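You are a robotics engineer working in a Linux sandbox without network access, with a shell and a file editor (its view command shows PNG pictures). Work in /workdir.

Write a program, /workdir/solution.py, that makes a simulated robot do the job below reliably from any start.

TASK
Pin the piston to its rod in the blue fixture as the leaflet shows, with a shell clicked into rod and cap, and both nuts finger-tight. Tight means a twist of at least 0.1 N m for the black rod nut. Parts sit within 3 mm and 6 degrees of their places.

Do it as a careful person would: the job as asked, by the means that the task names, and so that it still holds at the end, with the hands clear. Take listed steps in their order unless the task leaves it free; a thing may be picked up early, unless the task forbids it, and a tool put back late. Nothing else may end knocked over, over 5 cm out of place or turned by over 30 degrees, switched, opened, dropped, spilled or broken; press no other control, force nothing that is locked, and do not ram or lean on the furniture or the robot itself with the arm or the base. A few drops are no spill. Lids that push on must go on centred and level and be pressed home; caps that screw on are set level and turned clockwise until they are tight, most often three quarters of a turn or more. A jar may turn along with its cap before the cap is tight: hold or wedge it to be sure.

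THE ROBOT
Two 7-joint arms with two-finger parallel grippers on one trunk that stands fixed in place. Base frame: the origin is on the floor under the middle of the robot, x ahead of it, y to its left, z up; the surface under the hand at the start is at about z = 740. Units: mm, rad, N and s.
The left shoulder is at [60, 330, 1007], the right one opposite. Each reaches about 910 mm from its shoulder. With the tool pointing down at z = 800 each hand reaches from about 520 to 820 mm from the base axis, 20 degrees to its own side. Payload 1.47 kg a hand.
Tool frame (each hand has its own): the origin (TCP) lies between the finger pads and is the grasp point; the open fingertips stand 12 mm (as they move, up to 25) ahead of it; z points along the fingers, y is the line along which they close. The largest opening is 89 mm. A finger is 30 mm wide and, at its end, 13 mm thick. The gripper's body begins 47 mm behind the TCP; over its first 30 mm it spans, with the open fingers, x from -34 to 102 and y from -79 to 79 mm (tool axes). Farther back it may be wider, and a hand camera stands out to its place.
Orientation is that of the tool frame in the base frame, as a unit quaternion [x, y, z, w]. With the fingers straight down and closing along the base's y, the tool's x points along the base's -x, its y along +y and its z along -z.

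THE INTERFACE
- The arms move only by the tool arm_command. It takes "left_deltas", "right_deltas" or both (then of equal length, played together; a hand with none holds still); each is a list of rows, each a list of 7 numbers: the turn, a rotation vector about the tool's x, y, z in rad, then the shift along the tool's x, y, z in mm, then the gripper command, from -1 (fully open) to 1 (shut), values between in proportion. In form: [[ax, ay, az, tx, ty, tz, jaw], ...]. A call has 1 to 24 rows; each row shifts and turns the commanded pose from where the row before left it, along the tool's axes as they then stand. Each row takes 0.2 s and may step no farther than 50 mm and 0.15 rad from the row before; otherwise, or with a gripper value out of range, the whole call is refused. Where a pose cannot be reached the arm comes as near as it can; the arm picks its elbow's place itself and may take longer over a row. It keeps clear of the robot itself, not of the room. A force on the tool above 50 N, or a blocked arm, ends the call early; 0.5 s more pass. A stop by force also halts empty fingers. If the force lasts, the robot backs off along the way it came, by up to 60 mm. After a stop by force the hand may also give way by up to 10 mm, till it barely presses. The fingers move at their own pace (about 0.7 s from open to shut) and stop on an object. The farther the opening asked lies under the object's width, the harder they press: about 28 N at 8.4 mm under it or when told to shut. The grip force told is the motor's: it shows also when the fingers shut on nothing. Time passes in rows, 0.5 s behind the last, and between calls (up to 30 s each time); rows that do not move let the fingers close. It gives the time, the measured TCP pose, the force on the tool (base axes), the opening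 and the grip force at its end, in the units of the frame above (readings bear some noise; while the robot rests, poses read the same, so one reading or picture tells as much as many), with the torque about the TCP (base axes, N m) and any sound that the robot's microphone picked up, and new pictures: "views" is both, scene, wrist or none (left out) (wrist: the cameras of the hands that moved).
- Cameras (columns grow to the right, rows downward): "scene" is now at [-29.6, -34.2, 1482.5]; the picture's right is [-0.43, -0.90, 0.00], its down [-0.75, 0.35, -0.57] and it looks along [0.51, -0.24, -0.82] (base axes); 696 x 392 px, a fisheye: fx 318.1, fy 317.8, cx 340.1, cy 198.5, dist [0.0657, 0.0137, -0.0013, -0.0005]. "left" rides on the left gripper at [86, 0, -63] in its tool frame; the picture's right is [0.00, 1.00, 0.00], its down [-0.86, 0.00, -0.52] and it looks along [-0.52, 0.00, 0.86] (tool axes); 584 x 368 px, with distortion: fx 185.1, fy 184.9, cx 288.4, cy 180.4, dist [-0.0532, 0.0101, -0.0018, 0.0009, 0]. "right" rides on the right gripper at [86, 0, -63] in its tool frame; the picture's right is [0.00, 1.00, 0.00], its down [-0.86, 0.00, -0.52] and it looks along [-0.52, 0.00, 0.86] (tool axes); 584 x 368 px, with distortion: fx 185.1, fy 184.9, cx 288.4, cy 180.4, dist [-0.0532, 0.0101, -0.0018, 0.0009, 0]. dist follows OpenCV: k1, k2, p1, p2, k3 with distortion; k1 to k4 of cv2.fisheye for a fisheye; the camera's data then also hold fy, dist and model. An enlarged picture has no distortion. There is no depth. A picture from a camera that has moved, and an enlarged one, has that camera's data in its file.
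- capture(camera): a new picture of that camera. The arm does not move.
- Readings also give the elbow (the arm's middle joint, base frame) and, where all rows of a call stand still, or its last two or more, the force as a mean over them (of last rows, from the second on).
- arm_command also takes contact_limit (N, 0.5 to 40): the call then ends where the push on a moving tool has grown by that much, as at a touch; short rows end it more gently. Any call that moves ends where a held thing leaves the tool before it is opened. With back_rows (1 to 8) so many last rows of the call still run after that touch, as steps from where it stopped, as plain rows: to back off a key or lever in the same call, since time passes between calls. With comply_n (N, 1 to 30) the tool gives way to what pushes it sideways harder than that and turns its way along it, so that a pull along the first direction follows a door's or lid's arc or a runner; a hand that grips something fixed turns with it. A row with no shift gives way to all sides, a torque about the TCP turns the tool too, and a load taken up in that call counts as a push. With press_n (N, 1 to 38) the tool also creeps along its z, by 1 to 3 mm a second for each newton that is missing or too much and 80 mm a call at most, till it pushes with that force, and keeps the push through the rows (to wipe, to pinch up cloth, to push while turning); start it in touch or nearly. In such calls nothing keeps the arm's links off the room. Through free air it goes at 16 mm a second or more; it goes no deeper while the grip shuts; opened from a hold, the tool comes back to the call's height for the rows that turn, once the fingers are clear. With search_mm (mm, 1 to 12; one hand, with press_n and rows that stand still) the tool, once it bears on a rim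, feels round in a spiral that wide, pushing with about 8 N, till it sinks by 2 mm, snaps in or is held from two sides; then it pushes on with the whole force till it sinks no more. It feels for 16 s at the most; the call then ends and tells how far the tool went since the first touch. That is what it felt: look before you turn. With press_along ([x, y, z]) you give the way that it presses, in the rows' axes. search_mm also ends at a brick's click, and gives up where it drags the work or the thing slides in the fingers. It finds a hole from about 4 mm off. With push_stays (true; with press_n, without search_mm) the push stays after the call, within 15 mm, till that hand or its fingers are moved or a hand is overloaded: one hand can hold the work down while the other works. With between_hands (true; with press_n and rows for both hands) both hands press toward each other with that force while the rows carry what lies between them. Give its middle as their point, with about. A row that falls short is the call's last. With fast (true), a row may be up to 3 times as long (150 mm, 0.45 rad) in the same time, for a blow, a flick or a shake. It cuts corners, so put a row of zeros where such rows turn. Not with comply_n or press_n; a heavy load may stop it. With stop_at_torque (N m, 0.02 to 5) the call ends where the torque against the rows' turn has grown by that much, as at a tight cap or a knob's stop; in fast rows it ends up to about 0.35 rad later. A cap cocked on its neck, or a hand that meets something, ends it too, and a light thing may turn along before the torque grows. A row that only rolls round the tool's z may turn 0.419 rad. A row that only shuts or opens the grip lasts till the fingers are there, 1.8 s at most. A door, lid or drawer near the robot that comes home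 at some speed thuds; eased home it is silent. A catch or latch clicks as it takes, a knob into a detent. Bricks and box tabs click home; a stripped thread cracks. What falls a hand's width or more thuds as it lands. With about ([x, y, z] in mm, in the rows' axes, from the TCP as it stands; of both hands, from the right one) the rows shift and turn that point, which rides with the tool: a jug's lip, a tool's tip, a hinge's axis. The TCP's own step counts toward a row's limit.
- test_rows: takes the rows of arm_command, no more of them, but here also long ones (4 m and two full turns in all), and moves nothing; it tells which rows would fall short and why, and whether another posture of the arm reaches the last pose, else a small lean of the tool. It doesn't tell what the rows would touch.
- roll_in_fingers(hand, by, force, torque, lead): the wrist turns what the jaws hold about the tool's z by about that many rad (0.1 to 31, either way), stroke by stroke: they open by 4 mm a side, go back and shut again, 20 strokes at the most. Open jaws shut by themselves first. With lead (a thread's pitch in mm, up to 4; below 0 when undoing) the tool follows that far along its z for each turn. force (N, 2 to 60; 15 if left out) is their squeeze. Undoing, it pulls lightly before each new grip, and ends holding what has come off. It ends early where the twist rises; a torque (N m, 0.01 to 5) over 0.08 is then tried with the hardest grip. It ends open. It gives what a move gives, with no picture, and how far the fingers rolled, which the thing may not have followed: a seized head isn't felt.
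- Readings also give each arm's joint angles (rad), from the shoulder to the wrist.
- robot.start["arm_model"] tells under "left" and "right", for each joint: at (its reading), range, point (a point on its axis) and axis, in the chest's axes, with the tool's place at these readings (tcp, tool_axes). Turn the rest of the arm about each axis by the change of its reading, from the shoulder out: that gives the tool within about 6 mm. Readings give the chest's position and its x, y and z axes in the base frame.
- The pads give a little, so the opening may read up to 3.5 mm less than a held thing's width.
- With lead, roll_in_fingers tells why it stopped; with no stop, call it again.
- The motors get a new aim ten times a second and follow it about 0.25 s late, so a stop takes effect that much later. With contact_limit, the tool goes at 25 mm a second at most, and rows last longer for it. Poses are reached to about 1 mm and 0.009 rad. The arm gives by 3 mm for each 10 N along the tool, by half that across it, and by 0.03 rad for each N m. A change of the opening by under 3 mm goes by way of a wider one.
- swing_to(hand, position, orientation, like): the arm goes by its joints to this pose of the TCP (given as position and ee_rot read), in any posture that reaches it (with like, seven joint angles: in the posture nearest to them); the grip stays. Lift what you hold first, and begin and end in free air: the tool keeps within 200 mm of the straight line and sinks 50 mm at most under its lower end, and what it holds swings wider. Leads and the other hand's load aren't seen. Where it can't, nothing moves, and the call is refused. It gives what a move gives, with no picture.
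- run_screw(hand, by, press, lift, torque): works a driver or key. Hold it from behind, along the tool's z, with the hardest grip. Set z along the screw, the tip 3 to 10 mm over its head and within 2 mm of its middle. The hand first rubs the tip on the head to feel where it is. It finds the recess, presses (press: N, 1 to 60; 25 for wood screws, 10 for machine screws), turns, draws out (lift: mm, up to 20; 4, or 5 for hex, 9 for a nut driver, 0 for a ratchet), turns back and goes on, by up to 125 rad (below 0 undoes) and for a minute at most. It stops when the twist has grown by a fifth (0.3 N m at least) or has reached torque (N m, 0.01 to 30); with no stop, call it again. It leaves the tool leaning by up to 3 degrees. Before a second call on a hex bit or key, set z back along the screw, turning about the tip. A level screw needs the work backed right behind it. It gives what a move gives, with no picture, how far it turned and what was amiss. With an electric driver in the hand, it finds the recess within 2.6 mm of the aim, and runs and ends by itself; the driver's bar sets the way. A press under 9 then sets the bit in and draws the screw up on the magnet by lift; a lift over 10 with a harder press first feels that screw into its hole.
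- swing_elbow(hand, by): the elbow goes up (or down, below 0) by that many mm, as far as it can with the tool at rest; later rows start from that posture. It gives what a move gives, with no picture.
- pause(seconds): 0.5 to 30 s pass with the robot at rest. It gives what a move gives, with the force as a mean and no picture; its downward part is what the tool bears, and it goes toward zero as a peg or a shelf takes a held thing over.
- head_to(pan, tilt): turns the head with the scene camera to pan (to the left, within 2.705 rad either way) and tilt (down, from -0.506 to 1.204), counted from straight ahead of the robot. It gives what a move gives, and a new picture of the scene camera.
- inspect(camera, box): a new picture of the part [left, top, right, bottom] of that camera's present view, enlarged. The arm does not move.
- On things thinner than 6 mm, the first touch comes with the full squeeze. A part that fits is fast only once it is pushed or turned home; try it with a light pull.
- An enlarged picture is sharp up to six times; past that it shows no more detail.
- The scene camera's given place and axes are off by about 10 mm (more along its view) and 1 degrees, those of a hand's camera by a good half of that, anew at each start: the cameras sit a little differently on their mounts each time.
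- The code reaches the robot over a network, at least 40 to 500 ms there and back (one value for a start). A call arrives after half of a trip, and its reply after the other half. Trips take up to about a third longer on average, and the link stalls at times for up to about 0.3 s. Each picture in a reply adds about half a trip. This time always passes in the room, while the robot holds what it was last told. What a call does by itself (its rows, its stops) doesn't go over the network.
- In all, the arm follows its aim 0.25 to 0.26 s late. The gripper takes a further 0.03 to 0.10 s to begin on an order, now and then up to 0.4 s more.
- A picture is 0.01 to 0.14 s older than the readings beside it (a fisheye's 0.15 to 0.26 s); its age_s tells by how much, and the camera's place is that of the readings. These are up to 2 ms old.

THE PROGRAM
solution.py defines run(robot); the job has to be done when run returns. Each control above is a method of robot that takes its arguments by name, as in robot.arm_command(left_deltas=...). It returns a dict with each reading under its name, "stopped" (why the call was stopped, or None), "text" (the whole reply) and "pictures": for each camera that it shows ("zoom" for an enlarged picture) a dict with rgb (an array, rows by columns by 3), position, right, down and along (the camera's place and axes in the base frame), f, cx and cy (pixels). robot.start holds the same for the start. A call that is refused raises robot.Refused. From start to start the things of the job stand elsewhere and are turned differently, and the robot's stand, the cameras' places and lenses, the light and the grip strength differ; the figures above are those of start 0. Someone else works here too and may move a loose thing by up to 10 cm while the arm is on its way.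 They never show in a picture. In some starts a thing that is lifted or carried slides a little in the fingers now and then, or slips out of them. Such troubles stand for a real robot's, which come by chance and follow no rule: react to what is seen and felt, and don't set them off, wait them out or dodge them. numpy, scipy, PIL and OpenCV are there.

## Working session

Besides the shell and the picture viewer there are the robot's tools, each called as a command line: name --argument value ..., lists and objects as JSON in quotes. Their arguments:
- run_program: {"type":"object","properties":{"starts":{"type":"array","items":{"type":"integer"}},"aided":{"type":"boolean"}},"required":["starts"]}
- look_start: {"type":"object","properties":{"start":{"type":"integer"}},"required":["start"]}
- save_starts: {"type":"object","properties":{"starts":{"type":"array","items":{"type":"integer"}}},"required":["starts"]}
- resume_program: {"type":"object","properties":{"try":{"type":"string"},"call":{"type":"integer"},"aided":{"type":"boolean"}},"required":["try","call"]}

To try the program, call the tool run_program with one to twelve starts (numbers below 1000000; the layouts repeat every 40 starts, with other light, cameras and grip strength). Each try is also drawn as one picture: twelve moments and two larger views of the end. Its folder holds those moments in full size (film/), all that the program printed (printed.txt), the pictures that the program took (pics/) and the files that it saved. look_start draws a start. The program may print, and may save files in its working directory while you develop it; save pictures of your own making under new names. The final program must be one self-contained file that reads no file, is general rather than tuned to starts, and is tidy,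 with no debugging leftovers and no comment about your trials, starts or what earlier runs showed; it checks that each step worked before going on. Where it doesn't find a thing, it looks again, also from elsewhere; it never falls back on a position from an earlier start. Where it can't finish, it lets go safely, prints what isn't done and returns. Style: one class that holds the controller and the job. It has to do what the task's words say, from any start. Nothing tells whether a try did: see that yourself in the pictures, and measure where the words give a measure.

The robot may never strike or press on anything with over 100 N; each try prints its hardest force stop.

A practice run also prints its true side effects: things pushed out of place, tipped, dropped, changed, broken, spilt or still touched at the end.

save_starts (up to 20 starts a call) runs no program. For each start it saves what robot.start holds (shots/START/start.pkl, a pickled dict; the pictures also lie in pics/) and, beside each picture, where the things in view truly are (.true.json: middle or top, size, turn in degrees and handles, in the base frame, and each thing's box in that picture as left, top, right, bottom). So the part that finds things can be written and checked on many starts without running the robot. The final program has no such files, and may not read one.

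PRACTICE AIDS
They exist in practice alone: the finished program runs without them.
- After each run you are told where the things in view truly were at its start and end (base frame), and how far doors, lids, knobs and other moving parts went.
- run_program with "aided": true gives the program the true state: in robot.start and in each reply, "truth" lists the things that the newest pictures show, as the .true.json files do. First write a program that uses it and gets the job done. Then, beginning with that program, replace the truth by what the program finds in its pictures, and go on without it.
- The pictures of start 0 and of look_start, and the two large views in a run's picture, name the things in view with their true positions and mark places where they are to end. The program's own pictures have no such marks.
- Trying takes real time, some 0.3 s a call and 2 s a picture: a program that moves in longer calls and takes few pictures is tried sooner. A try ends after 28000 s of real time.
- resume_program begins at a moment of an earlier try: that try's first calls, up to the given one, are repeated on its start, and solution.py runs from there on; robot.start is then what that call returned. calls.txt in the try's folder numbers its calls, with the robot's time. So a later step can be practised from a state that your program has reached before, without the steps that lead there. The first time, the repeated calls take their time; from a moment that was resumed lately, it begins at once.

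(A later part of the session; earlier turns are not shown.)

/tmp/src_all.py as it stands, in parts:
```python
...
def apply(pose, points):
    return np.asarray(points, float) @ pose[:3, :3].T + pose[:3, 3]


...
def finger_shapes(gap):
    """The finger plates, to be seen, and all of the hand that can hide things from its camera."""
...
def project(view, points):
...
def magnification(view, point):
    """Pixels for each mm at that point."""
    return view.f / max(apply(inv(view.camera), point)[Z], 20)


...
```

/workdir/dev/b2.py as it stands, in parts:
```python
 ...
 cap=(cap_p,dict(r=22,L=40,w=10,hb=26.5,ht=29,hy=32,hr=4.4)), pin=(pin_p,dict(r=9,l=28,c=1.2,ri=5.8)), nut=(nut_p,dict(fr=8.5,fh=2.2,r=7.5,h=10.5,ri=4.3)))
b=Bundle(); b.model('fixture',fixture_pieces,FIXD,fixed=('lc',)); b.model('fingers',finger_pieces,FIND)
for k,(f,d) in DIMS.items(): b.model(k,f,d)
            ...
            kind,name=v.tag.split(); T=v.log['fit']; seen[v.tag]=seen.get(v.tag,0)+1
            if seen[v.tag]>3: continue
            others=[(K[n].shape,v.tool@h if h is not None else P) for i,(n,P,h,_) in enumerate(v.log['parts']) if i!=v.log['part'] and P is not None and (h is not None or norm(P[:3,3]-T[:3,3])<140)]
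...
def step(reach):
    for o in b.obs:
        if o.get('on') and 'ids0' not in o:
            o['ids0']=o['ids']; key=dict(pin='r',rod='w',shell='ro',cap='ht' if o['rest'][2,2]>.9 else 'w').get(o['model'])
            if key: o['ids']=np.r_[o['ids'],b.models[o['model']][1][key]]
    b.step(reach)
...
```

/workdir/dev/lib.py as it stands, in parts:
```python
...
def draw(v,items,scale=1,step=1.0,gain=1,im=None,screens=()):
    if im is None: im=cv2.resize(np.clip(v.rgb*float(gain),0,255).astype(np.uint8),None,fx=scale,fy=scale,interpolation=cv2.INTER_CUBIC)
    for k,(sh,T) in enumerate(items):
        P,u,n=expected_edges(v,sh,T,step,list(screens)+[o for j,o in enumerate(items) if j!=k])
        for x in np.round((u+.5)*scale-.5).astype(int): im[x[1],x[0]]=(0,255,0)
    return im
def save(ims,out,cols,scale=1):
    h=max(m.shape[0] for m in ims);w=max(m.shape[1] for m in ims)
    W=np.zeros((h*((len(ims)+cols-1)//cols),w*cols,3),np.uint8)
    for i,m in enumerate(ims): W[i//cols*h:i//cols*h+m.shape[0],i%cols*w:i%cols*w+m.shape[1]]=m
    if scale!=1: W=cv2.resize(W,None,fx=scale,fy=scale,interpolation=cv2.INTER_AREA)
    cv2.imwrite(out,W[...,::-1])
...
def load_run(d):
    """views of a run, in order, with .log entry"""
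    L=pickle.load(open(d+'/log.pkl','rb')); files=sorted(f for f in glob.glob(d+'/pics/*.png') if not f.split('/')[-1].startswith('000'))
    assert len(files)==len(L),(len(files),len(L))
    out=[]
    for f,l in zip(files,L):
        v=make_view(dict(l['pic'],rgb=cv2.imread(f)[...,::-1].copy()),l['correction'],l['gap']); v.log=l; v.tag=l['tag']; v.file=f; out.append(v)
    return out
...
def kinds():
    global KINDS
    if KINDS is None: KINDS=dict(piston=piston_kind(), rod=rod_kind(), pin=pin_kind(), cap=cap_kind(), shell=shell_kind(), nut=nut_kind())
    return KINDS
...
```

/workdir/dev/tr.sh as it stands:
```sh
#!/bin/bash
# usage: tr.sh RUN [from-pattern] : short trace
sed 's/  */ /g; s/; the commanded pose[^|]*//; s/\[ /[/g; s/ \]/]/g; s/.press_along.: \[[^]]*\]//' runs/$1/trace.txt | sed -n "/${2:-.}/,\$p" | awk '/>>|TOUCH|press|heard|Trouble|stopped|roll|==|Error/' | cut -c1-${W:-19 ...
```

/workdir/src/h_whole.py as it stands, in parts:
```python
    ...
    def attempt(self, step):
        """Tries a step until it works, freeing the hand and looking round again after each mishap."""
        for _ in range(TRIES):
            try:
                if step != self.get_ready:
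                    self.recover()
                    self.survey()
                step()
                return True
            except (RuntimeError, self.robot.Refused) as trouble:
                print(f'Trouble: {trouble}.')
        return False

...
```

run_program --starts '[20,3,0,36,13,6]' --aided true

```text
start 20: the program ran to its end; ended at 827 s after 427 calls; force stops 0; side effects: none; picture: runs/020_start20/film.png
truly, at the start (base frame, mm): piston middle [507.0, -236.0, 765.0], turned -75.0 degrees; connecting rod middle [677.0, -77.0, 750.0], turned -107.0 degrees; piston pin middle [510.0, -372.0, 767.0], turned -90.0 degrees; rod cap middle [455.0, -103.0, 754.0], turned -109.0 degrees; bearing shell middle [391.0, -45.0, 750.0], turned -72.0 degrees; bearing shell middle [416.0, -193.0, 750.0], turned -58.0 degrees; black rod nut middle [665.0, 20.0, 745.0], turned -175.0 degrees; black rod nut middle [715.0, -197.0, 745.0], turned 82.0 degrees; air line plug middle [480.0, 28.0, 746.0], turned 90.0 degrees; air line plug middle [440.0, 28.0, 746.0], turned 90.0 degrees; air line plug middle [520.0, 28.0, 746.0], turned 90.0 degrees; air line plug middle [400.0, 28.0, 746.0], turned 90.0 degrees; air line plug middle [560.0, 28.0, 746.0], turned 90.0 degrees
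truly, at the end (base frame, mm): piston middle [648.0, -272.0, 771.0], turned 91.0 degrees; connecting rod middle [648.0, -272.0, 850.0], turned -90.0 degrees; piston pin middle [651.0, -272.0, 774.0], turned 91.0 degrees; rod cap middle [651.0, -274.0, 912.0], turned 90.0 degrees; bearing shell middle [650.0, -274.0, 908.0], turned 90.0 degrees; bearing shell middle [655.0, -189.0, 748.0], turned 157.0 degrees; black rod nut middle [755.0, -122.0, 745.0], turned -110.0 degrees; black rod nut middle [652.0, -305.0, 931.0], turned 67.0 degrees; piston and rod leaflet middle [878.0, -256.0, 953.0], turned -89.0 degrees; valve bridge middle [515.0, 530.0, 748.0], turned -86.0 degrees; valve bridge middle [515.0, 580.0, 748.0], turned -94.0 degrees; air line plug middle [520.0, 28.0, 746.0], turned 90.0 degrees; air line plug middle [480.0, 28.0, 746.0], turned 90.0 degrees; air line plug middle [560.0, 28.0, 746.0], turned 90.0 degrees; air line plug middle [440.0, 28.0, 746.0], turned 90.0 degrees; black valve spring middle [485.0, 662.0, 761.0], turned 60.0 degrees

start 3: the program ran to its end; ended at 339 s after 210 calls; force stops 0; side effects: none; picture: runs/020_start3/film.png
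truly, at the start (base frame, mm): piston middle [457.0, -323.0, 765.0], turned 52.0 degrees; connecting rod middle [572.0, -133.0, 750.0], turned -118.0 degrees; piston pin middle [460.0, -422.0, 767.0], turned -90.0 degrees; rod cap middle [441.0, -211.0, 754.0], turned -98.0 degrees; bearing shell middle [380.0, -156.0, 750.0], turned -108.0 degrees; bearing shell middle [381.0, -273.0, 750.0], turned -95.0 degrees; black rod nut middle [330.0, -258.0, 745.0], turned -8.0 degrees; black rod nut middle [371.0, -393.0, 745.0], turned 122.0 degrees; air line plug middle [350.0, -22.0, 746.0], turned 90.0 degrees; air line plug middle [390.0, -22.0, 746.0], turned 90.0 degrees; air line plug middle [430.0, -22.0, 746.0], turned 90.0 degrees; air line plug middle [470.0, -22.0, 746.0], turned 90.0 degrees; air line plug middle [510.0, -22.0, 746.0], turned 90.0 degrees
truly, at the end (base frame, mm): piston middle [600.0, -321.0, 769.0], turned 90.0 degrees; connecting rod middle [600.0, -321.0, 847.0], turned -90.0 degrees; piston pin middle [601.0, -321.0, 771.0], turned 90.0 degrees; rod cap middle [441.0, -211.0, 754.0], turned -98.0 degrees; bearing shell middle [479.0, -296.0, 748.0], turned 150.0 degrees; bearing shell middle [381.0, -273.0, 750.0], turned -95.0 degrees; black rod nut middle [330.0, -258.0, 745.0], turned -8.0 degrees; black rod nut middle [371.0, -393.0, 745.0], turned 122.0 degrees; valve bridge middle [465.0, 480.0, 748.0], turned -86.0 degrees; valve bridge middle [465.0, 530.0, 748.0], turned -94.0 degrees; piston and rod leaflet middle [828.0, -312.0, 953.0], turned -90.0 degrees; black valve spring middle [435.0, 612.0, 761.0], turned 60.0 degrees; rocker shaft middle [615.0, 460.0, 753.0], turned -90.0 degrees; air line plug middle [470.0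, -22.0, 746.0], turned 90.0 degrees; air line plug middle [430.0, -22.0, 746.0], turned 90.0 degrees; air line plug middle [510.0, -22.0, 746.0], turned 90.0 degrees
gave up line_rod3

start 0: the program ran to its end; ended at 448 s after 318 calls; force stops 0; side effects: none; picture: runs/020_start0/film.png
truly, at the start (base frame, mm): piston middle [338.0, -302.0, 765.0], turned -79.0 degrees; connecting rod middle [494.0, -71.0, 750.0], turned -96.0 degrees; piston pin middle [410.0, -371.0, 767.0], turned -90.0 degrees; rod cap middle [378.0, -176.0, 754.0], turned 71.0 degrees; bearing shell middle [361.0, -74.0, 750.0], turned -72.0 degrees; bearing shell middle [316.0, -109.0, 750.0], turned -90.0 degrees; black rod nut middle [293.0, -183.0, 745.0], turned -175.0 degrees; black rod nut middle [488.0, -158.0, 745.0], turned -92.0 degrees; air line plug middle [380.0, 28.0, 746.0], turned 90.0 degrees; air line plug middle [420.0, 28.0, 746.0], turned 90.0 degrees; air line plug middle [340.0, 28.0, 746.0], turned 90.0 degrees; air line plug middle [460.0, 28.0, 746.0], turned 90.0 degrees; air line plug middle [300.0, 28.0, 746.0], turned 90.0 degrees
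truly, at the end (base frame, mm): piston middle [550.0, -272.0, 769.0], turned 90.0 degrees; connecting rod middle [550.0, -273.0, 847.0], turned -90.0 degrees; piston pin middle [551.0, -272.0, 772.0], turned 90.0 degrees; rod cap middle [378.0, -176.0, 754.0], turned 71.0 degrees; bearing shell middle [547.0, -274.0, 891.0], turned -90.0 degrees; bearing shell middle [550.0, -273.0, 883.0], turned 90.0 degrees; black rod nut middle [293.0, -183.0, 745.0], turned -175.0 degrees; black rod nut middle [488.0, -158.0, 745.0], turned -92.0 degrees; valve bridge middle [415.0, 530.0, 748.0], turned -86.0 degrees; piston and rod leaflet middle [777.0, -256.0, 953.0], turned -90.0 degrees; valve bridge middle [415.0, 580.0, 748.0], turned -94.0 degrees; rocker shaft middle [565.0, 510.0, 753.0], turned -90.0 degrees; air line plug middle [420.0, 28.0, 746.0], turned 90.0 degrees; air line plug middle [380.0, 28.0, 746.0], turned 90.0 degrees; air line plug middle [460.0, 28.0, 746.0], turned 90.0 degrees; black valve spring middle [385.0, 662.0, 761.0], turned 60.0 degrees
gave up line_rod3

start 36: the program ran to its end; ended at 777 s after 428 calls; force stops 0; side effects: none; picture: runs/020_start36/film.png
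truly, at the start (base frame, mm): piston middle [514.0, -272.0, 765.0], turned 37.0 degrees; connecting rod middle [692.0, -105.0, 750.0], turned -112.0 degrees; piston pin middle [560.0, -372.0, 767.0], turned -90.0 degrees; rod cap middle [524.0, -51.0, 754.0], turned 79.0 degrees; bearing shell middle [495.0, -174.0, 750.0], turned -81.0 degrees; bearing shell middle [547.0, -135.0, 750.0], turned -104.0 degrees; black rod nut middle [615.0, -320.0, 745.0], turned 151.0 degrees; air line plug middle [450.0, 28.0, 746.0], turned 90.0 degrees; air line plug middle [490.0, 28.0, 746.0], turned 90.0 degrees
truly, at the end (base frame, mm): piston middle [700.0, -271.0, 769.0], turned 90.0 degrees; connecting rod middle [700.0, -271.0, 847.0], turned -91.0 degrees; piston pin middle [701.0, -271.0, 771.0], turned 90.0 degrees; rod cap middle [699.0, -271.0, 908.0], turned -91.0 degrees; bearing shell middle [700.0, -271.0, 883.0], turned -90.0 degrees; bearing shell middle [699.0, -271.0, 904.0], turned 89.0 degrees; black rod nut middle [700.0, -303.0, 926.0], turned -110.0 degrees; black rod nut middle [707.0, 56.0, 748.0], turned -165.0 degrees; piston and rod leaflet middle [928.0, -246.0, 953.0], turned -92.0 degrees; valve bridge middle [565.0, 530.0, 748.0], turned -86.0 degrees; air line plug middle [570.0, 28.0, 746.0], turned 90.0 degrees; air line plug middle [530.0, 28.0, 746.0], turned 90.0 degrees; air line plug middle [610.0, 28.0, 746.0], turned 90.0 degrees; air line plug middle [490.0, 28.0, 746.0], turned 90.0 degrees; valve bridge middle [565.0, 580.0, 748.0], turned -94.0 degrees

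start 13: the program ran to its end; ended at 442 s after 277 calls; force stops 0; side effects: none; picture: runs/020_start13/film.png
truly, at the start (base frame, mm): piston middle [425.0, -266.0, 765.0], turned -95.0 degrees; connecting rod middle [553.0, -89.0, 750.0], turned -105.0 degrees; piston pin middle [410.0, -372.0, 767.0], turned -90.0 degrees; rod cap middle [413.0, -84.0, 754.0], turned 112.0 degrees; bearing shell middle [320.0, -84.0, 750.0], turned -83.0 degrees; bearing shell middle [339.0, -161.0, 750.0], turned -116.0 degrees; black rod nut middle [397.0, -167.0, 745.0], turned -88.0 degrees; black rod nut middle [335.0, -353.0, 745.0], turned 176.0 degrees; air line plug middle [460.0, 28.0, 746.0], turned 90.0 degrees; air line plug middle [420.0, 28.0, 746.0], turned 90.0 degrees; air line plug middle [380.0, 28.0, 746.0], turned 90.0 degrees; air line plug middle [340.0, 28.0, 746.0], turned 90.0 degrees; air line plug middle [300.0, 28.0, 746.0], turned 90.0 degrees; air line chart middle [777.0, 197.0, 953.0], turned -90.0 degrees; piston and rod leaflet middle [780.0, -266.0, 953.0], turned -91.0 degrees
truly, at the end (base frame, mm): piston middle [548.0, -271.0, 769.0], turned 90.0 degrees; connecting rod middle [544.0, -96.0, 750.0], turned 60.0 degrees; piston pin middle [410.0, -372.0, 767.0], turned -90.0 degrees; rod cap middle [413.0, -84.0, 754.0], turned 112.0 degrees; bearing shell middle [320.0, -84.0, 750.0], turned -83.0 degrees; bearing shell middle [339.0, -161.0, 750.0], turned -116.0 degrees; black rod nut middle [397.0, -167.0, 745.0], turned -88.0 degrees; black rod nut middle [335.0, -353.0, 745.0], turned 176.0 degrees; valve bridge middle [415.0, 530.0, 748.0], turned -86.0 degrees; piston and rod leaflet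 middle [780.0, -266.0, 953.0], turned -91.0 degrees; valve bridge middle [415.0, 580.0, 748.0], turned -94.0 degrees; rocker shaft middle [565.0, 510.0, 753.0], turned -90.0 degrees; air line plug middle [420.0, 28.0, 746.0], turned 90.0 degrees; air line plug middle [380.0, 28.0, 746.0], turned 90.0 degrees; air line plug middle [460.0, 28.0, 746.0], turned 90.0 degrees; black valve spring middle [385.0, 662.0, 761.0], turned 60.0 degrees
gave up seat_rod1

start 6: the program ran to its end; ended at 947 s after 397 calls; force stops 0; side effects: none; picture: runs/020_start6/film.png
truly, at the start (base frame, mm): piston middle [554.0, -239.0, 765.0], turned 45.0 degrees; connecting rod middle [677.0, -97.0, 750.0], turned -72.0 degrees; piston pin middle [510.0, -371.0, 767.0], turned -90.0 degrees; rod cap middle [496.0, -64.0, 754.0], turned -117.0 degrees; bearing shell middle [497.0, -146.0, 750.0], turned -115.0 degrees; bearing shell middle [415.0, -302.0, 750.0], turned -58.0 degrees; black rod nut middle [440.0, -361.0, 745.0], turned 125.0 degrees; black rod nut middle [427.0, -434.0, 745.0], turned 50.0 degrees; air line plug middle [400.0, 28.0, 746.0], turned 90.0 degrees; air line plug middle [440.0, 28.0, 746.0], turned 90.0 degrees; air line plug middle [480.0, 28.0, 746.0], turned 90.0 degrees; air line plug middle [520.0, 28.0, 746.0], turned 90.0 degrees; air line plug middle [560.0, 28.0, 746.0], turned 90.0 degrees
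truly, at the end (base frame, mm): piston middle [650.0, -271.0, 769.0], turned 90.0 degrees; connecting rod middle [650.0, -271.0, 847.0], turned -91.0 degrees; piston pin middle [650.0, -271.0, 771.0], turned 89.0 degrees; rod cap middle [650.0, -270.0, 908.0], turned -91.0 degrees; bearing shell middle [650.0, -270.0, 904.0], turned -91.0 degrees; bearing shell middle [650.0, -271.0, 883.0], turned 90.0 degrees; black rod nut middle [650.0, -303.0, 929.0], turned -64.0 degrees; black rod nut middle [651.0, -239.0, 926.0], turned -141.0 degrees; piston and rod leaflet middle [885.0, -260.0, 953.0], turned -89.0 degrees; valve bridge middle [515.0, 530.0, 748.0], turned -86.0 degrees; valve bridge middle [515.0, 580.0, 748.0], turned -94.0 degrees; air line plug middle [520.0, 28.0, 746.0], turned 90.0 degrees; air line plug middle [480.0, 28.0, 746.0], turned 90.0 degrees; air line plug middle [560.0, 28.0, 746.0], turned 90.0 degrees; air line plug middle [440.0, 28.0, 746.0], turned 90.0 degrees
```

```bash
cd /workdir && for s in 20 3 0 36 13 6; do echo "--- $s"; grep -E "Trouble|==|REFUSED|Not done" runs/020_start$s/trace.txt | cut -c1-110 | sed 's/== snapshot //; s/ call / /; s/Trouble: /!/' | tr '\n' ';'; echo; done; W=420 bash dev/tr.sh 020_start6 "lambda7" | grep -v survey | head -50
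```

```text
--- 20
seat_piston0 20;seat_rod1 77;seat_pin2 116;push_pin3 153;line_rod3 169;line_cap4 202;seat_cap4 236;lambda5 297;lambda6 361;!the nut lies badly in the hand.;
--- 3
seat_piston0 20;seat_rod1 53;   REFUSED swing_to it found no way there; nothing moved {'position': [538.573, -321.571, 939.43], 'like': [-0;seat_pin2 90;   REFUSED swing_to it found no way there; nothing moved {'position': [476.616, -309.61, 830.682], 'like': [0.;push_pin3 126;line_rod3 142;!the shell has slipped.;!the shell has slipped.;!no grip was found for the shell.;!no grip was found for the shell.;!no grip was found for the shell.;Not done: clicking in the rod's shell, clicking in the cap's shell, fitting the cap, tightening the left nut, ;
--- 0
seat_piston0 20;   REFUSED swing_to it found no way there; nothing moved {'position': [406.078, -244.175, 897.573], 'like': [-;   REFUSED swing_to it found no way there; nothing moved {'position': [496.75, -214.017, 944.138], 'like': [-0;seat_rod1 63;seat_pin2 97;push_pin3 130;line_rod3 147;   REFUSED swing_to it found no way there; nothing moved {'position': [631.881, -61.876, 965.896], 'like': [0.;   REFUSED swing_to it found no way there; nothing moved {'position': [631.881, -61.876, 965.896], 'like': [0.;!the shell has not clicked into the rod.;!the shell is not where it should be.;!the shell is not to be seen.;!the shell is not to be seen.;!the shell is not to be seen.;Not done: clicking in the rod's shell, clicking in the cap's shell, fitting the cap, tightening the left nut, ;
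--- 36
seat_piston0 22;seat_rod1 74;seat_pin2 111;push_pin3 148;line_rod3 163;!the fingers missed the shell.;line_cap4 212;seat_cap4 245;!the cap has slipped.;lambda5 332;lambda6 397;
--- 13
seat_piston0 20;!the piston is not where it should be.;seat_rod1 93;!the rod lies badly in the hand.;   REFUSED swing_to it found no way there; nothing moved {'position': [587.933, -132.75, 881.646], 'like': [-0;   REFUSED swing_to it found no way there; nothing moved {'position': [587.933, -132.75, 881.646], 'like': [-0;!the rod lies badly in the hand.;   REFUSED swing_to it found no way there; nothing moved {'position': [490.676, -91.983, 869.192], 'like': [1.;   REFUSED swing_to it found no way there; nothing moved {'position': [610.952, -66.776, 938.961], 'like': [1.;!the rod lies badly in the hand.;!the rod does not go down between the bosses.;!the rod lies badly in the hand.;Not done: hanging the rod, setting the pin in, pushing the pin home, clicking in the rod's shell, clicking in ;
--- 6
seat_piston0 21;seat_rod1 55;seat_pin2 91;   REFUSED swing_to it found no way there; nothing moved {'position': [525.328, -283.973, 828.191], 'like': [0;push_pin3 130;line_rod3 145;   REFUSED swing_to it found no way there; nothing moved {'position': [758.905, -238.845, 1008.783], 'like': [;   REFUSED swing_to it found no way there; nothing moved {'position': [758.905, -238.845, 1008.783], 'like': [;line_cap4 185;seat_cap4 218;lambda5 299;lambda6 359;
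```

```bash
cd /workdir && W=520 bash dev/tr.sh 020_start6 "lambda5" | grep -v survey | sed "s/{'by': 25, 'lead': 1.25, 'torque': 0.2}//" | head -40; echo; W=520 bash dev/tr.sh 020_start36 "lambda5" | grep -v survey | sed "s/{'by': 25, 'lead': 1.25, 'torque': 0.2}//" | head -40
```

```text
== snapshot lambda5 call 299
>> plan nut cost 10.5 t42a-100D -> LAY[-170. -5. 0.05 0. 0. -0.17] 3.4s
>> see nut share 0.99 n389 change [-0.12 0.6 -0.25 0.02 0.01 0.45] at [-223.38 -161.48 -0.2 0. 0.03 -100.19] [([-210.6, -90.1, 5.8], 125.0, 0), ([-223.8, -163.1, 5.8], 50.0, 0)]
>> hand nut share 1.00 n248 change [-2.38 -0.06 2.1 -0.18 0.36 0.04] at [-223.37 -163.07 38.07 0.21 0.36 -100.36] [([-210.6, -90.1, 5.8], 125.0, 0), ([-222.8, -161.1, 44.8], 51.0, 1)]
>> hand nut share 0.99 n240 change [1.97 -0.05 -1.17 -0.17 -2.58 0.02] at [-169.92 -5.62 38.97 -2.3 1.25 0.23] [([-210.6, -90.1, 5.8], 125.0, 0), ([-169.3, -5.2, 45.8], 32.0, 1)]
 [325] t557 arm_c n13 {'contact_limit': 2} at [-164.54 5.49 31.36] F[-0.3 1.1 0.4] M[-0.02 0.03 0.01] gap 13.0 stopped in row 11 : TOUCH
>> felt True nut [-170.68 -4.86 0.15 -0.05 0.02 -0.13]
>> plan nut cost 4.8 flats t0a3U -> t0a-1U 2.5s
>> see nut share 1.00 n385 change [0.31 0.07 -0.06 0.01 0. -1.72] at [-169.66 -3.25 -0.01 0.02 0. 1.32] [([-210.6, -90.1, 5.8], 125.0, 0), ([-170.3, -4.2, 5.8], 31.0, 0)]
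>> hand nut share 0.97 n279 change [-1.76 0.12 0.71 -0.04 3.15 0.03] at [-171.52 -4.52 39.21 -0.11 -3.03 1.67] [([-210.6, -90.1, 5.8], 125.0, 0), ([-171.3, -5.2, 46.8], 31.0, 0)]
>> hand nut share 0.98 n283 change [0.78 -0.26 0.83 0.12 -4.02 0.02] at [1.47 32.08 217.13 0.06 3.92 -1.19] [([-210.6, -90.1, 5.8], 125.0, 0), ([3.8, 31.3, 224.8], 28.0, 3)]
>> hand nut share 0.98 n282 change [0.17 0.13 -0.04 0.04 0.24 0.06] at [0.78 32.01 219.94 0.06 0.14 -0.46] [([-210.6, -90.1, 5.8], 125.0, 0), ([2.8, 31.3, 228.8], 29.0, 1)]
>> see rod share 0.85 n322 change [0.17 0.18 0.04 -0.04 -0.13 -0.14] at [-0.29 -0.25 153.31 -0.07 -0.1 -0.92] [([-0.3, -0.7, 107.8], -90.0, 0)]
 [353] t601 arm_c n13 {'contact_limit': 3} at [1.15 32.08 222.39] F[0. -0.3 0.4] M[0.02 -0.03 0.03] gap 13.4 stopped in row 8 : TOUCH
>> felt True nut [-0.58 31.89 191.92 -0.18 -0.21 -0.9]
 [354] t665 roll_ n0  at [-0.65 32.89 217.59] F[0.8 -0.5 0.3] M[-0.02 0. -0.04] gap 21.2 fingers rolled: 18.326 | strokes: 7
 [355] t732 roll_ n0  at [-0.15 32.79 213.49] F[0.9 -0.5 0.4] M[-0.01 -0.03 -0.02] gap 21.2 fingers rolled: 18.85 | strokes: 7
 [356] t763 roll_ n0  at [0.75 33.18 213.29] F[-0.6 0.2 -0.4] M[-0.02 0.02 -0.01] gap 21.2 fingers rolled: 3.211 | strokes: 4 | stopped: the twist at the wrist rose to the torque asked for
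>> see nut share 0.99 n362 change [1.57 0.52 -2.12 0.08 0.38 1.25] at [0.6 33.01 180.72 -0.49 0.27 9.06] [([-210.6, -90.1, 5.8], 125.0, 0), ([0.8, 32.3, 186.8], -141.0, 0)]
== snapshot lambda6 call 359
>> plan nut cost 6.5 flats t0a-24U -> t0a-1U 1.8s
>> see nut share 0.98 n385 change [-0.45 0.1 -0.08 0.03 -0.01 -1.59] at [-210.82 -89.68 -0.03 0.03 -0. -25.59] [([-210.6, -90.1, 5.8], 125.0, 0), ([0.8, 32.3, 186.8], -141.0, 0)]
>> hand nut share 0.99 n309 change [-1.99 0.22 0.77 -0.08 2.47 -0.16] at [-211.34 -88.06 40.45 -0.8 -2.23 -25.5] [([-210.6, -89.1, 48.8], 126.0, 1), ([0.8, 32.3, 186.8], -141.0, 0)]
>> hand nut share 0.97 n283 change [0.45 0.35 -0.63 -0.01 0.2 0.01] at [-1.59 -32.26 219.09 -0.32 -0.15 -0.84] [([-1.4, -33.7, 226.8], 90.0, 2), ([0.8, 32.3, 186.8], -141.0, 0)]
>> see rod share 0.85 n228 change [0.38 1.46 0.03 -0.11 0.08 0.05] at [0.09 1.21 153.33 -0.18 -0.02 -0.87] [([-0.3, 0.3, 107.8], -91.0, 0)]
 [385] t802 arm_c n12 {'contact_limit': 3} at [1.06 -31.42 221.26] F[-0.7 0.9 0.3] M[-0.03 0.01 0.03] gap 13.5 stopped in row 6 : TOUCH
>> felt True nut [0.3 -30.45 193.1 -0.23 -0.04 -0.89]
 [386] t862 roll_ n0  at [-0.64 -32.81 218.16] F[0.2 0.2 0.3] M[0.01 0.02 -0.01] gap 21.0 fingers rolled: 17.802 | strokes: 7
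 [387] t932 roll_ n0  at [0.16 -33.11 218.96] F[-0.8 -1. 1.2] M[-0.01 0. 0.01] gap 0.0 fingers rolled: 7.802 | strokes: 7 | stopped: the grip shut on nothing
 [388] t934 roll_ n0  at [0.36 -32.81 218.96] F[-0.6 0.3 0.3] M[-0.02 0. 0.] gap 0.0 fingers rolled: 0.0 | strokes: 0 | stopped: the jaws are shut, and hold nothing
 [389] t937 roll_ n0  at [0.36 -32.81 218.96] F[0.6 0.1 -0.6] M[0.01 -0.04 0.01] gap 0.0 fingers rolled: 0.0 | strokes: 0 | stopped: the jaws are shut, and hold nothing
 [390] t939 roll_ n0  at [0.36 -32.81 218.96] F[0.4 0. 0.3] M[-0.01 -0.02 -0.05] gap 0.0 fingers rolled: 0.0 | strokes: 0 | stopped: the jaws are shut, and hold nothing
>> see nut share 0.94 n383 change [-0.48 -2.27 -4.41 0.58 -0.47 -2.19] at [-0.49 -33.61 186.4 0.86 0.31 -34.49] [([-0.4, -32.7, 189.8], -64.0, 0), ([0.8, 31.3, 186.8], -141.0, 0)]

== snapshot lambda5 call 332
>> plan nut cost 12.1 t42a10U -> LAY[-215. -5. 0.05 0. -0. 30.07] 4.0s
>> see nut share 0.98 n394 change [-0.28 0.4 -0.06 -0.01 -0.01 -5.47] at [2.45 -89.92 -0.02 -0.01 -0.01 4.69] [([-231.9, -95.8, 6.4], 90.0, 0), ([2.1, -90.5, 6.4], 153.0, 0)]
>> hand nut share 0.99 n314 change [0.12 0.31 0.49 -0.07 0.12 0.18] at [2.63 -90.58 40.52 0.03 -0.13 4.57] [([-231.9, -95.8, 6.4], 90.0, 0), ([1.1, -90.5, 47.4], 154.0, 1)]
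>> hand nut share 1.00 n282 change [0.58 -0.07 -0.13 0.01 -0.34 0.01] at [-215.62 -5.26 40.82 0.45 0.12 29.8] [([-231.9, -95.8, 6.4], 90.0, 0), ([-217.0, -5.8, 47.4], 59.0, 0)]
 [360] t510 arm_c n10 {'contact_limit': 2} at [-214.23 6.17 30.87] F[0.2 -0.1 -0.1] M[-0.03 0. -0.03] gap 13.4 stopped in row 9 : TOUCH
>> felt True nut [-214.24 -4.73 -0.18 0.19 -0.32 30.24]
>> plan nut cost 5.4 flats t0a29U -> t0a-0U 2.4s
>> see nut share 1.00 n385 change [0.25 0.63 -0.06 -0. 0. 0.36] at [-214.15 -4.5 -0. 0. 0. 29.35] [([-231.9, -95.8, 6.4], 90.0, 0), ([-215.0, -4.8, 6.4], 60.0, 0)]
>> hand nut share 0.98 n245 change [-1.75 -0.21 1.32 -0.08 -1.38 0.06] at [-215.98 -5.89 38.39 -0.5 1.2 29.33] [([-231.9, -95.8, 6.4], 90.0, 0), ([-215.0, -4.8, 47.4], 60.0, 0)]
>> hand nut share 0.99 n274 change [-0.48 0.43 0.6 0.39 0.41 0.06] at [1.26 31.81 217.6 0.36 -0.31 -0.57] [([-231.9, -95.8, 6.4], 90.0, 0), ([1.9, 31.5, 227.4], 30.0, 1)]
>> see rod share 0.79 n331 change [-0.72 -0.22 0.09 0.05 -0.07 0.01] at [-0.31 1.38 153.86 -0.12 -0.06 -0.26] [([-2.0, 1.5, 108.4], -90.0, 0)]
 [389] t545 arm_c n12 {'contact_limit': 3} at [2.83 34.94 224.14] F[-0.3 -0.4 1.2] M[0.02 0. -0.02] gap 12.9 stopped in row 9 : TOUCH
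>> felt True nut [0.05 34.42 192.89 -0.2 -0.04 -0.16]
 [390] t564 roll_ n0  at [3.13 35.84 220.94] F[0. 0.8 -0.1] M[0.04 0. -0.04] gap 0.1 heard: thud | fingers rolled: 2.793 | strokes: 2 | stopped: the grip shut on nothing
 [391] t566 roll_ n0  at [3.13 35.84 220.94] F[-0.8 -0.8 -0.3] M[-0.02 0. 0.02] gap 0.1 fingers rolled: 0.0 | strokes: 0 | stopped: the jaws are shut, and hold nothing
 [392] t568 roll_ n0  at [3.13 35.84 220.94] F[-0.2 0.4 0.] M[0.01 0.03 -0.02] gap 0.1 fingers rolled: 0.0 | strokes: 0 | stopped: the jaws are shut, and hold nothing
 [393] t571 roll_ n0  at [3.13 35.84 220.94] F[-0.6 0.8 -0.7] M[-0.01 -0.06 -0.03] gap 0.1 fingers rolled: 0.0 | strokes: 0 | stopped: the jaws are shut, and hold nothing
 [394] t573 roll_ n0  at [3.13 35.84 220.94] F[-0.1 0.4 -0.9] M[0.01 -0.03 -0.02] gap 0.1 fingers rolled: 0.0 | strokes: 0 | stopped: the jaws are shut, and hold nothing
>> see nut share 0.48 n385 change [0.63 1.3 0.21 0.02 0.02 -0.81] at [1.07 35.37 189.93 -0.72 0.48 18.59] [([-231.9, -95.8, 6.4], 90.0, 0)]
== snapshot lambda6 call 397
>> plan nut cost 6.4 flats t0a-1U -> t0a-0U 1.6s
>> see nut share 0.98 n389 change [0.06 0.19 -0.04 -0. -0. 0.37] at [-230.95 -95.85 0.01 -0.01 -0. 179.54] [([-231.9, -95.8, 6.4], 90.0, 0)]
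>> hand nut share 0.94 n248 change [-1.28 0.19 1.36 -0.16 -0.61 0.01] at [-233.45 -96.31 38.55 0.95 -0.04 179.36] [([-232.9, -96.8, 47.4], 90.0, 0)]
>> hand nut share 0.93 n243 change [0.51 -0.38 0.19 -0.03 -0.27 -0.06] at [-0.38 -29.69 219.42 -0.09 0.24 -0.11] [([0.0, -30.5, 228.4], 90.0, 1)]
>> see rod share 0.84 n288 change [0.21 0.28 -0. 0.05 0.09 0.23] at [-0.1 1.66 153.86 -0.08 0.03 -0.02] [([-2.0, 1.5, 108.4], -90.0, 0)]
 [421] t604 arm_c n12 {'contact_limit': 3} at [1.53 -29.87 223.87] F[0.3 -1.4 0.6] M[0.01 0.01 0.03] gap 12.8 stopped in row 7 : TOUCH
>> felt True nut [-0.29 -30.11 193.09 -0.19 -0.1 -0.17]
 [422] t667 roll_ n0  at [-0.27 -30.87 216.57] F[-1.7 0.8 0.8] M[0.01 0.01 -0.02] gap 21.2 fingers rolled: 18.85 | strokes: 7
 [423] t734 roll_ n0  at [-0.57 -30.57 212.47] F[-0.2 -0.9 -0.9] M[-0.01 -0.01 0.01] gap 21.2 fingers rolled: 18.675 | strokes: 7
 [424] t772 roll_ n0  at [-0.57 -30.97 211.77] F[0.7 -0.2 0.1] M[-0.01 0.03 -0.02] gap 20.7 fingers rolled: 3.473 | strokes: 5 | stopped: the twist at the wrist rose to the torque asked for
>> see nut share 0.95 n286 change [0.82 1.03 -1.3 0.52 0.59 2.03] at [-0.99 -31.76 179.71 -0.46 0.44 38.95] [([-1.0, -31.5, 187.4], -110.0, 0)]
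```

```bash
cd /workdir && cat > /tmp/a.py <<'EOF'
exec(open('/workdir/dev/lib.py').read())
ims=[]
for r in ('020_start6','020_start36'):
    V=load_run('runs/'+r)
    for v in V:
        if v.tag.endswith('nut'):
            T=v.log['fit']; u=project(v,apply(T,(0,0,5))).round().astype(int); h=int(16*magnification(v,T[:3,3]))
            im=draw(v,[(kinds()['nut'].shape,T)],1,.9,1.6,screens=[(finger_shapes(v.gap).whole,v.tool)])
            c=im[max(0,u[1]-h):u[1]+h,max(0,u[0]-h):u[0]+h]; ims.append(cv2.resize(c,(300,300),interpolation=cv2.INTER_CUBIC))
save(ims[:15],'/tmp/m.png',5)
EOF
python3 /tmp/a.py
```

```text
(no output)
```

View /tmp/m.png

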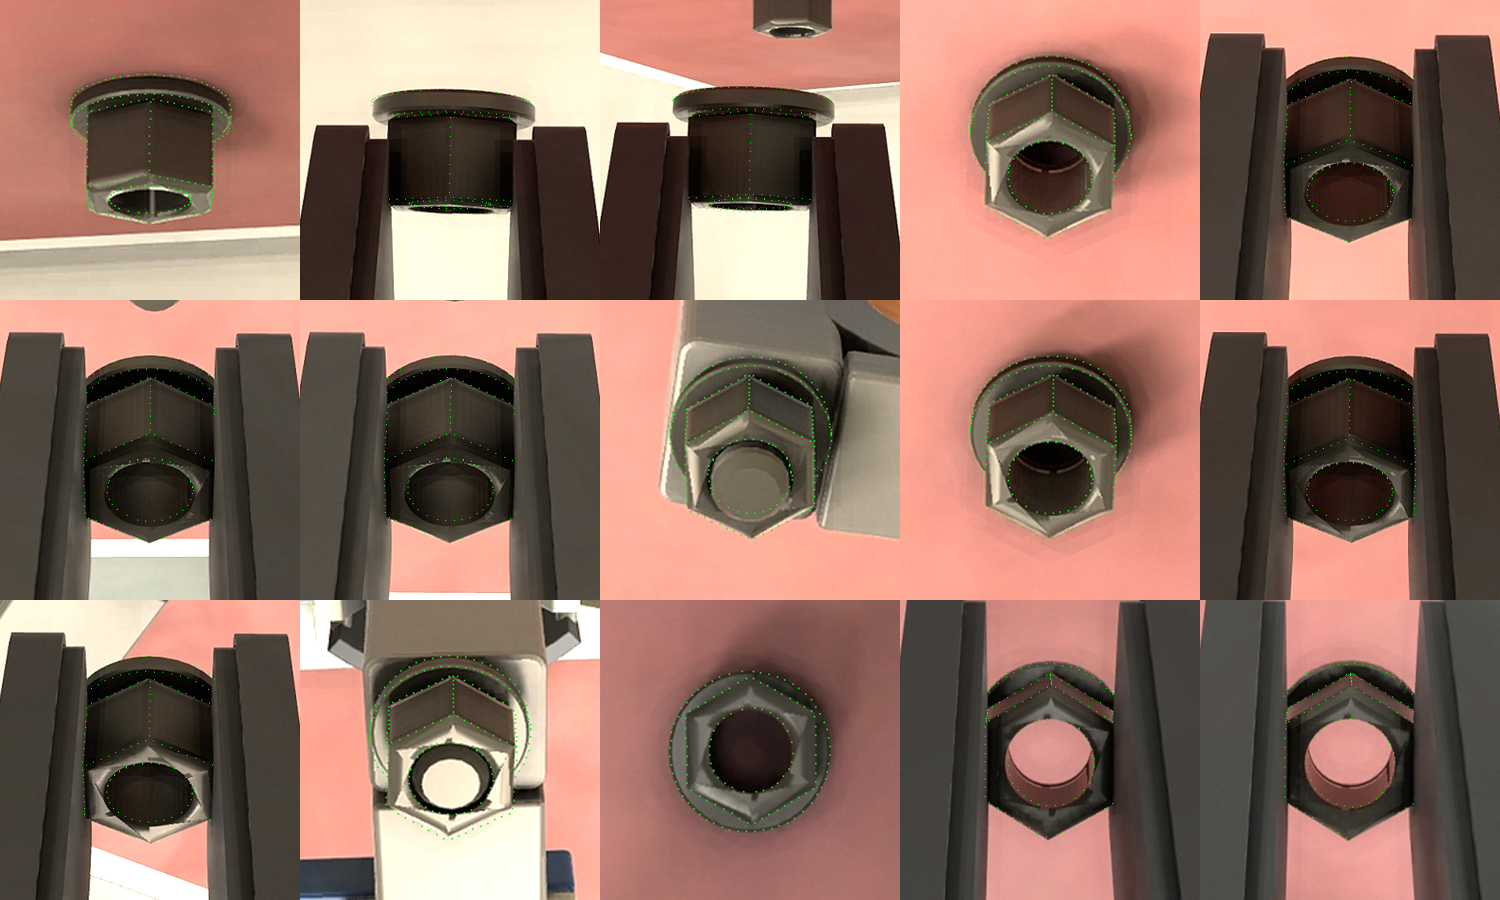

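```bash
cd /workdir && sed -e "s/if seen\[v.tag\]>3: continue/if name not in ONLY or seen[v.tag]>6 or kind=='wide': continue/" -e "s/^b=Bundle()/import os; ONLY=os.environ.get('ONLY','nut').split(','); b=Bundle()/" -e "s/^for o in b.obs:$/for o in []:/" dev/b2.py > dev/b3.py && sed -i 's/FIXD=dict(ax=-16.68.*/FIXD=dict(ax=-16.71,u0=39.68,u1=55.18,ay0=24.22,ay1=37.58,az0=126.24,az1=135.45,lc=0,l0=10.51,l1=17.16,l2=13.36,lz=143.5,lz2=139.45,ly0=24.99,ly1=38.09,rx0=-35.92,rx1=-16.21,rx2=29.96,ry0=36.55,ry1=46.18,ry2=41.99,rz=13.0,pz=3.19,px0=-41.19,px1=71.99,py=58.19,mx=-60.15,my=40.32,bx=29.74,by=11.68,bz0=23.12,bz1=42.6,ty=30.18,tz0=79.41,tz1=100.05)/; s/dz=.85/dz=.6/' dev/b3.py && time ONLY=nut python3 dev/b3.py 1.5 020 | grep -E "^nut|runs|unk|fingers dict"
```

```text
789 unknowns 75 views
fingers dict(y0=9.15, dz=0.86, h=15.67, c=2.22, p0=0.11, p1=2.10, p2=7.07, p3=14.02, L=39.16, hp=14.60, ep=1.12, cp=1.90, Lp=38.24, hb=7.45, eb=7.12)
nut dict(fr=8.41, fh=2.10, r=7.42, h=10.54, ri=4.40)
runs/020_start0 [ 5.27 -2.59 -0.45 -0.07 -0.11 -0.34] bench-true [ 0.42  0.29  0.34 -0.   -0.    0.04]
runs/020_start13 [ 3.93 -4.86 -1.54 -0.02  0.54  0.07] bench-true [ 0.08 -0.56  0.23 -0.   -0.    0.04]
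runs/020_start20 [-0.6   1.07  6.04  0.   -0.2   0.72] bench-true [ 0.97  0.23 -0.01 -0.    0.    0.08]
runs/020_start3 [ 3.82  4.25  2.19 -0.17  0.12  0.03] bench-true [-0.86 -0.23  0.41 -0.   -0.    0.12]
runs/020_start36 [-3.09 -0.21 -8.05  0.22  0.61 -0.3 ] bench-true [ 1.08  0.09 -0.71 -0.   -0.   -0.05]
runs/020_start6 [ 0.89 -1.69 -7.68 -0.44 -0.11 -0.38] bench-true [ 0.3   0.25  0.01 -0.   -0.    0.16]
nut [np.float64(0.97), np.float64(1.0), np.float64(1.0), np.float64(0.98), np.float64(0.98), np.float64(0.98), np.float64(1.0), np.float64(0.98), np.float64(0.92), np.float64(0.99), np.float64(0.8), np.float64(1.0), np.float64(1.0), np.float64(0.99), np.float64(0.98), np.float64(1.0)]
real	0m33.316s
user	0m36.143s
sys	0m1.399s
```

```bash
cd /workdir && W=200 bash dev/tr.sh 020_start13 "seat_piston0" | grep -v survey | head -44; W=200 bash dev/tr.sh 020_start0 "line_rod3" | grep -v survey | head -24
```

```text
== snapshot seat_piston0 call 20
>> plan piston cost 13.9 skirts t10a175U -> LAY[-170. 10. 0.01 0. 0. 59.94] 2.4s
>> see piston share 0.86 n857 change [0.04 0.13 -0.1 -0.05 -0.09 0.08] at [-124.77 5.01 -0.1 -0.04 -0.09 -4.56] [([-125.1, 6.2, 25.8], -95.0, 0)]
>> hand piston share 0.79 n807 change [-0.05 -0.36 -0.45 0.12 -0.19 0.1] at [-124.82 4.96 38.73 -0.03 -0.29 -4.54] [([-125.1, 6.2, 64.8], -95.0, 0)]
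>> hand piston share 0.77 n802 change [-0.08 0.18 -0.49 -0.11 0.22 -0.09] at [-170.08 9.12 40.33 -0.26 0.06 59.91] [([-170.1, 10.3, 65.8], -30.0, 0)]
 [45] t86 arm_c n9 {'contact_limit': 2} at [-169.68 10.5 39.6] F[-0.3 -0.4 -2.] M[-0.04 0.01 0.] gap 72.0 stopped in row 7 : TOUCH
>> felt True piston [-170.14 9.83 0.3 -0.04 0.16 60.02]
>> plan piston cost 7.4 skirts t50a-120D -> t50a0D 1.0s
>> see piston share 0.13 n776 change [-0.71 -0.19 0.28 0.05 0.03 0.08] at [-170.82 9.36 0.29 -0. 0.08 -120.19] [([-234.0, 34.4, 25.8], -28.0, 0)]
Trouble: the piston is not where it should be.
>> plan piston cost 6.4 skirts t40a-118D -> t40a0D 0.7s
>> see piston share 0.86 n738 change [-0.41 -0.33 0.06 0.07 -0.01 0.34] at [-234.05 33.44 0.07 0.05 0.07 -118.15] [([-234.0, 34.4, 25.8], -28.0, 0)]
>> hand piston share 0.86 n552 change [0.6 -0.16 -0.15 0.22 -0.1 0.16] at [-234. 34.03 39.81 0.04 0.13 -118.26] [([-234.0, 35.4, 65.8], -28.0, 0)]
>> hand piston share 0.93 n552 change [0.64 -0.43 -0.94 -0.12 -0. 0.06] at [-75.21 -0.43 45.72 0.14 0.1 -0.15] [([-75.1, 0.2, 70.8], 90.0, 0)]
 [89] t149 arm_c n6 {'contact_limit': 3} at [-6.78 0.44 42.25] F[-1. 0.4 -2.5] M[0. 0.01 -0.02] gap 71.7 stopped in row 4 : TOUCH
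>> felt True piston [-3.32 0.4 4.43 0.01 -0.43 -0.21]
 [90] t152 arm_c n13 {'contact_limit': 8} at [-2.08 0.44 42.15] F[-0.3 -1.1 -0.7] M[0.01 0.02 0.03] gap 71.7 stopped in row 11 : TOUCH
>> felt True piston [1.21 0.39 4.31 0.01 -0.18 -0.21]
>> see piston share 0.89 n755 change [-0.05 0.07 -0.03 -0.03 -0.04 0.08] at [1.16 0.46 4.29 -0.02 -0.22 -0.13] [([-0.1, 1.1, 29.8], 90.0, 0)]
== snapshot seat_rod1 call 93
>> plan rod cost 11.8 ends t0a165U -> LAY[-46.01 151.38 9.65 110.44 29.53 -110.44] 1.7s
>> see rod share 0.92 n460 change [0.29 -0.21 0.08 0.04 0.04 0.02] at [48.73 169.31 9.74 12.14 89.45 -12.08] [([3.1, 183.1, 10.8], -105.0, 90)]
>> hand rod share 0.87 n368 change [-0.05 -0.62 0.41 -0.15 -0.19 -0.12] at [49.05 168.91 49.9 12.33 89.56 -11.68] [([4.1, 182.1, 50.8], -105.0, 90)]
>> hand rod share 0.85 n369 change [-0.03 0.42 0.22 0.6 -0.25 -0.22] at [-45.79 151.12 48.83 110.3 30.28 -110.9] [([-4.9, 175.1, 49.8], 120.0, 90)]
 [117] t194 arm_c n11 {'contact_limit': 2} at [-37.23 156.57 16.88] F[0.6 0.6 -2.6] M[-0.04 0.17 0.02] gap 79.9 stopped in row 9 : TOUCH
>> felt True rod [-45.77 151.77 9.85 110.81 29.11 -110.72]
>> plan rod cost 9.2 ends t20a30U -> t70a0D 0.5s
>> see rod share 0.89 n502 change [-0.06 -0.17 -0.07 -0.03 0.04 -0.07] at [-45.53 152.07 9.59 110.47 29.39 -110.57] [([-4.9, 176.1, 10.8], 120.0, 90)]
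>> hand rod share 0.92 n465 change [0.52 -0.15 1.03 0.03 0.29 0.09] at [-45.28 152.72 48.67 110.92 29.53 -110.42] [([-3.9, 176.1, 50.8], 120.0, 90)]
Trouble: the rod lies badly in the hand.
>> hand rod share 0.91 n465 change [0.01 -0.34 0.3 0.03 0.01 -0.09] at [-45.78 152.86 48.36 111.28 29.65 -110.15] [([-4.9, 177.1, 50.8], 120.0, 90)]
>> hand rod share 0.93 n465 change [0.31 -0.18 0.35 0.17 0.09 0.11] at [-130.61 -14.38 49.18 23.59 87.84 -23.68] [([-171.1, 10.3, 50.8], -120.0, 90)]
 [148] t240 arm_c n11 {'contact_limit': 2} at [-132.11 -11.42 22.78] F[0.2 0.7 -2.6] M[0.03 0.01 -0.01] gap 79.9 stopped in row 10 : TOUCH
>> felt True rod [-129.07 -13.36 9.3 23.62 87.77 -23.7]
>> plan rod cost 9.9 ends t20a150U -> t70a0D 0.7s
>> see rod share 0.91 n512 change [0.03 -0.1 -0.14 -0.03 -0.05 -0.06] at [-129.44 -13.19 9.51 23.6 87.68 -23.63] [([-170.1, 11.3, 10.8], -120.0, 90)]
>> hand rod share 0.93 n472 change [0.86 -0.04 0.03 0.23 0.25 -0.22] at [-129.75 -13.46 48.97 23.53 87.61 -23.63] [([-170.1, 11.3, 49.8], -120.0, 90)]
Trouble: the rod lies badly in the hand.
>> hand rod share 0.94 n472 change [0.71 -0.24 -0.02 0.19 0.15 -0.02] at [-129.86 -13.52 48.83 23.44 87.64 -23.71] [([-170.1, 11.3, 49.8], -120.0, 90)]
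>> hand rod share 0.93 n485 change [0.68 -0.11 0.32 0.11 -2.72 0.] at [-46.4 197.21 49.9 -107.57 28.67 112.65] [([-5.9, 174.1, 48.8], 60.0, 87)]
 [180] t294 arm_c n10 {'contact_limit': 2} at [-41.49 197. 23.51] F[0. 0.7 -4.1] M[0.07 0.07 0.02] gap 80.1 stopped in row 7 : TOUCH
>> felt True rod [-44.92 199.15 9.78 -110.46 29.46 110.35]
>> plan rod cost 8.3 ends t20a-30U -> t70a0D 0.8s
>> see rod share 0.88 n502 change [0.46 0.16 -0.03 0.01 -0.05 -0.06] at [-44.7 199.38 9.62 -110.46 29.53 110.38] [([-3.9, 176.1, 10.8], 60.0, 90)]
== snapshot line_rod3 call 147
>> plan shell cost 2.4 edges t0a-90U -> t0a-90U 0.3s
>> see shell share 1.00 n271 change [0.21 -0.44 -0.06 0.03 -0.02 0.75] at [-233.71 162.7 21.5 0.03 0.05 -179.63] [([-189.1, 196.5, 10.7], -72.0, 0), ([-234.2, 161.5, 10.7], -90.0, 0)]
>> hand shell share 1.00 n201 change [1.31 0.42 -0.44 0.22 -0.77 -0.41] at [-233.43 161.54 61.83 0.56 1.25 -178.9] [([-189.1, 196.5, 10.7], -72.0, 0), ([-233.2, 162.5, 50.7], -89.0, 2)]
>> hand shell share 1.00 n204 change [0.54 -0.34 -0.33 0.39 0.61 0.06] at [0.03 -0.61 222.85 0.72 0.83 0.09] [([-189.1, 196.5, 10.7], -72.0, 0), ([-0.4, -2.8, 211.7], 90.0, 1)]
>> see rod share 0.74 n209 change [0.31 0.29 0.8 -0.36 -0.15 -0.57] at [0.13 -1.15 153.73 -0.35 0.27 -0.3] [([-0.4, -1.8, 107.7], -90.0, 0)]
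 [179] t294 arm_c n15 {'contact_limit': 3} at [-0.57 -1.3 163.52] F[0.1 0.3 0.3] M[0.01 0. -0.01] gap 16.8 stopped in row 12 : TOUCH
>> felt True shell [-0.07 -0.1 159.47 -0.41 0.1 -0.28]
 [183] t301 arm_c n17 {'contact_limit': 4} at [0.83 -2.1 167.22] F[0.3 0.4 0.7] M[0.03 0. 0.] gap 0.0 stopped in row 15 : TOUCH
 [184] t305 arm_c n15 {'press_n': 25, } at [2.83 -1. 165.02] F[-6.9 3.1 25.5] M[-0.05 0.21 -0.06] gap 0.0 
>> see shell share 0.96 n215 change [-0.23 -0.79 1.55 0.26 -0.42 0.95] at [-0.1 -1.94 155.28 -0.09 -0.14 0.66] [([-189.1, 196.5, 10.7], -72.0, 0), ([-0.4, -2.8, 145.7], 91.0, 0)]
Trouble: the shell has not clicked into the rod.
>> plan shell cost 1.6 edges t0a108U -> t0a90U 0.3s
>> see shell share 1.00 n271 change [0.02 0.09 0.07 0.03 0. 0.04] at [-188.56 198.18 21.63 0.03 -0. 18.25] [([-189.1, 196.5, 10.7], -72.0, 0), ([-0.4, -2.8, 145.7], 91.0, 0)]
>> hand shell share 1.00 n202 change [1.16 0.03 -0.81 0.18 0.09 -0.46] at [-189.27 200.17 61.64 0.07 0.35 18.85] [([-189.1, 197.5, 50.7], -71.0, 1), ([-0.4, -2.8, 145.7], 91.0, 0)]
>> hand shell share 1.00 n198 change [0.43 -0.53 0.34 0.24 0.2 -0.21] at [-0.47 -0.19 224.06 -0.23 0.44 -0.08] [([-0.4, -2.8, 213.7], -90.0, 1), ([-0.4, -2.8, 145.7], 91.0, 0)]
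>> see rod share 0.75 n206 change [-0.63 -0.02 0.53 -0.06 -0.11 0.13] at [-0.51 -1.17 154.27 -0.41 0.17 -0.16] [([-0.4, -1.8, 107.7], -90.0, 0)]
 [232] t360 arm_c n16 {'contact_limit': 3} at [-1.37 -1.48 168.3] F[-0.2 0.8 0.4] M[-0.01 0. -0.01] gap 16.6 heard: snap | stopped in row 9 : TOUCH
>> felt True shell [-0.96 -0.47 163.88 -0.61 0.06 -0.07]
 [236] t367 arm_c n16 {'contact_limit': 4} at [-0.67 -1.18 174.5] F[-0.2 1.8 0.6] M[0.03 0.03 0.] gap 0.3 stopped in row 9 : TOUCH
 [237] t370 arm_c n15 {'press_n': 25, } at [1.33 -1.88 173.3] F[-8.4 1.8 25.3] M[0.06 0.21 0.04] gap 0.3 
>> see shell share 0.67 n187 change [-2.71 -6.73 1.74 -2.77 0.34 -1.19] at [-3.22 -7.9 156.01 -3.18 0.51 -1.35] [([-3.4, -3.8, 151.7], -90.0, 9), ([-0.4, -2.8, 143.7], 90.0, 0)]
Trouble: the shell is not where it should be.
Trouble: the shell is not to be seen.
```

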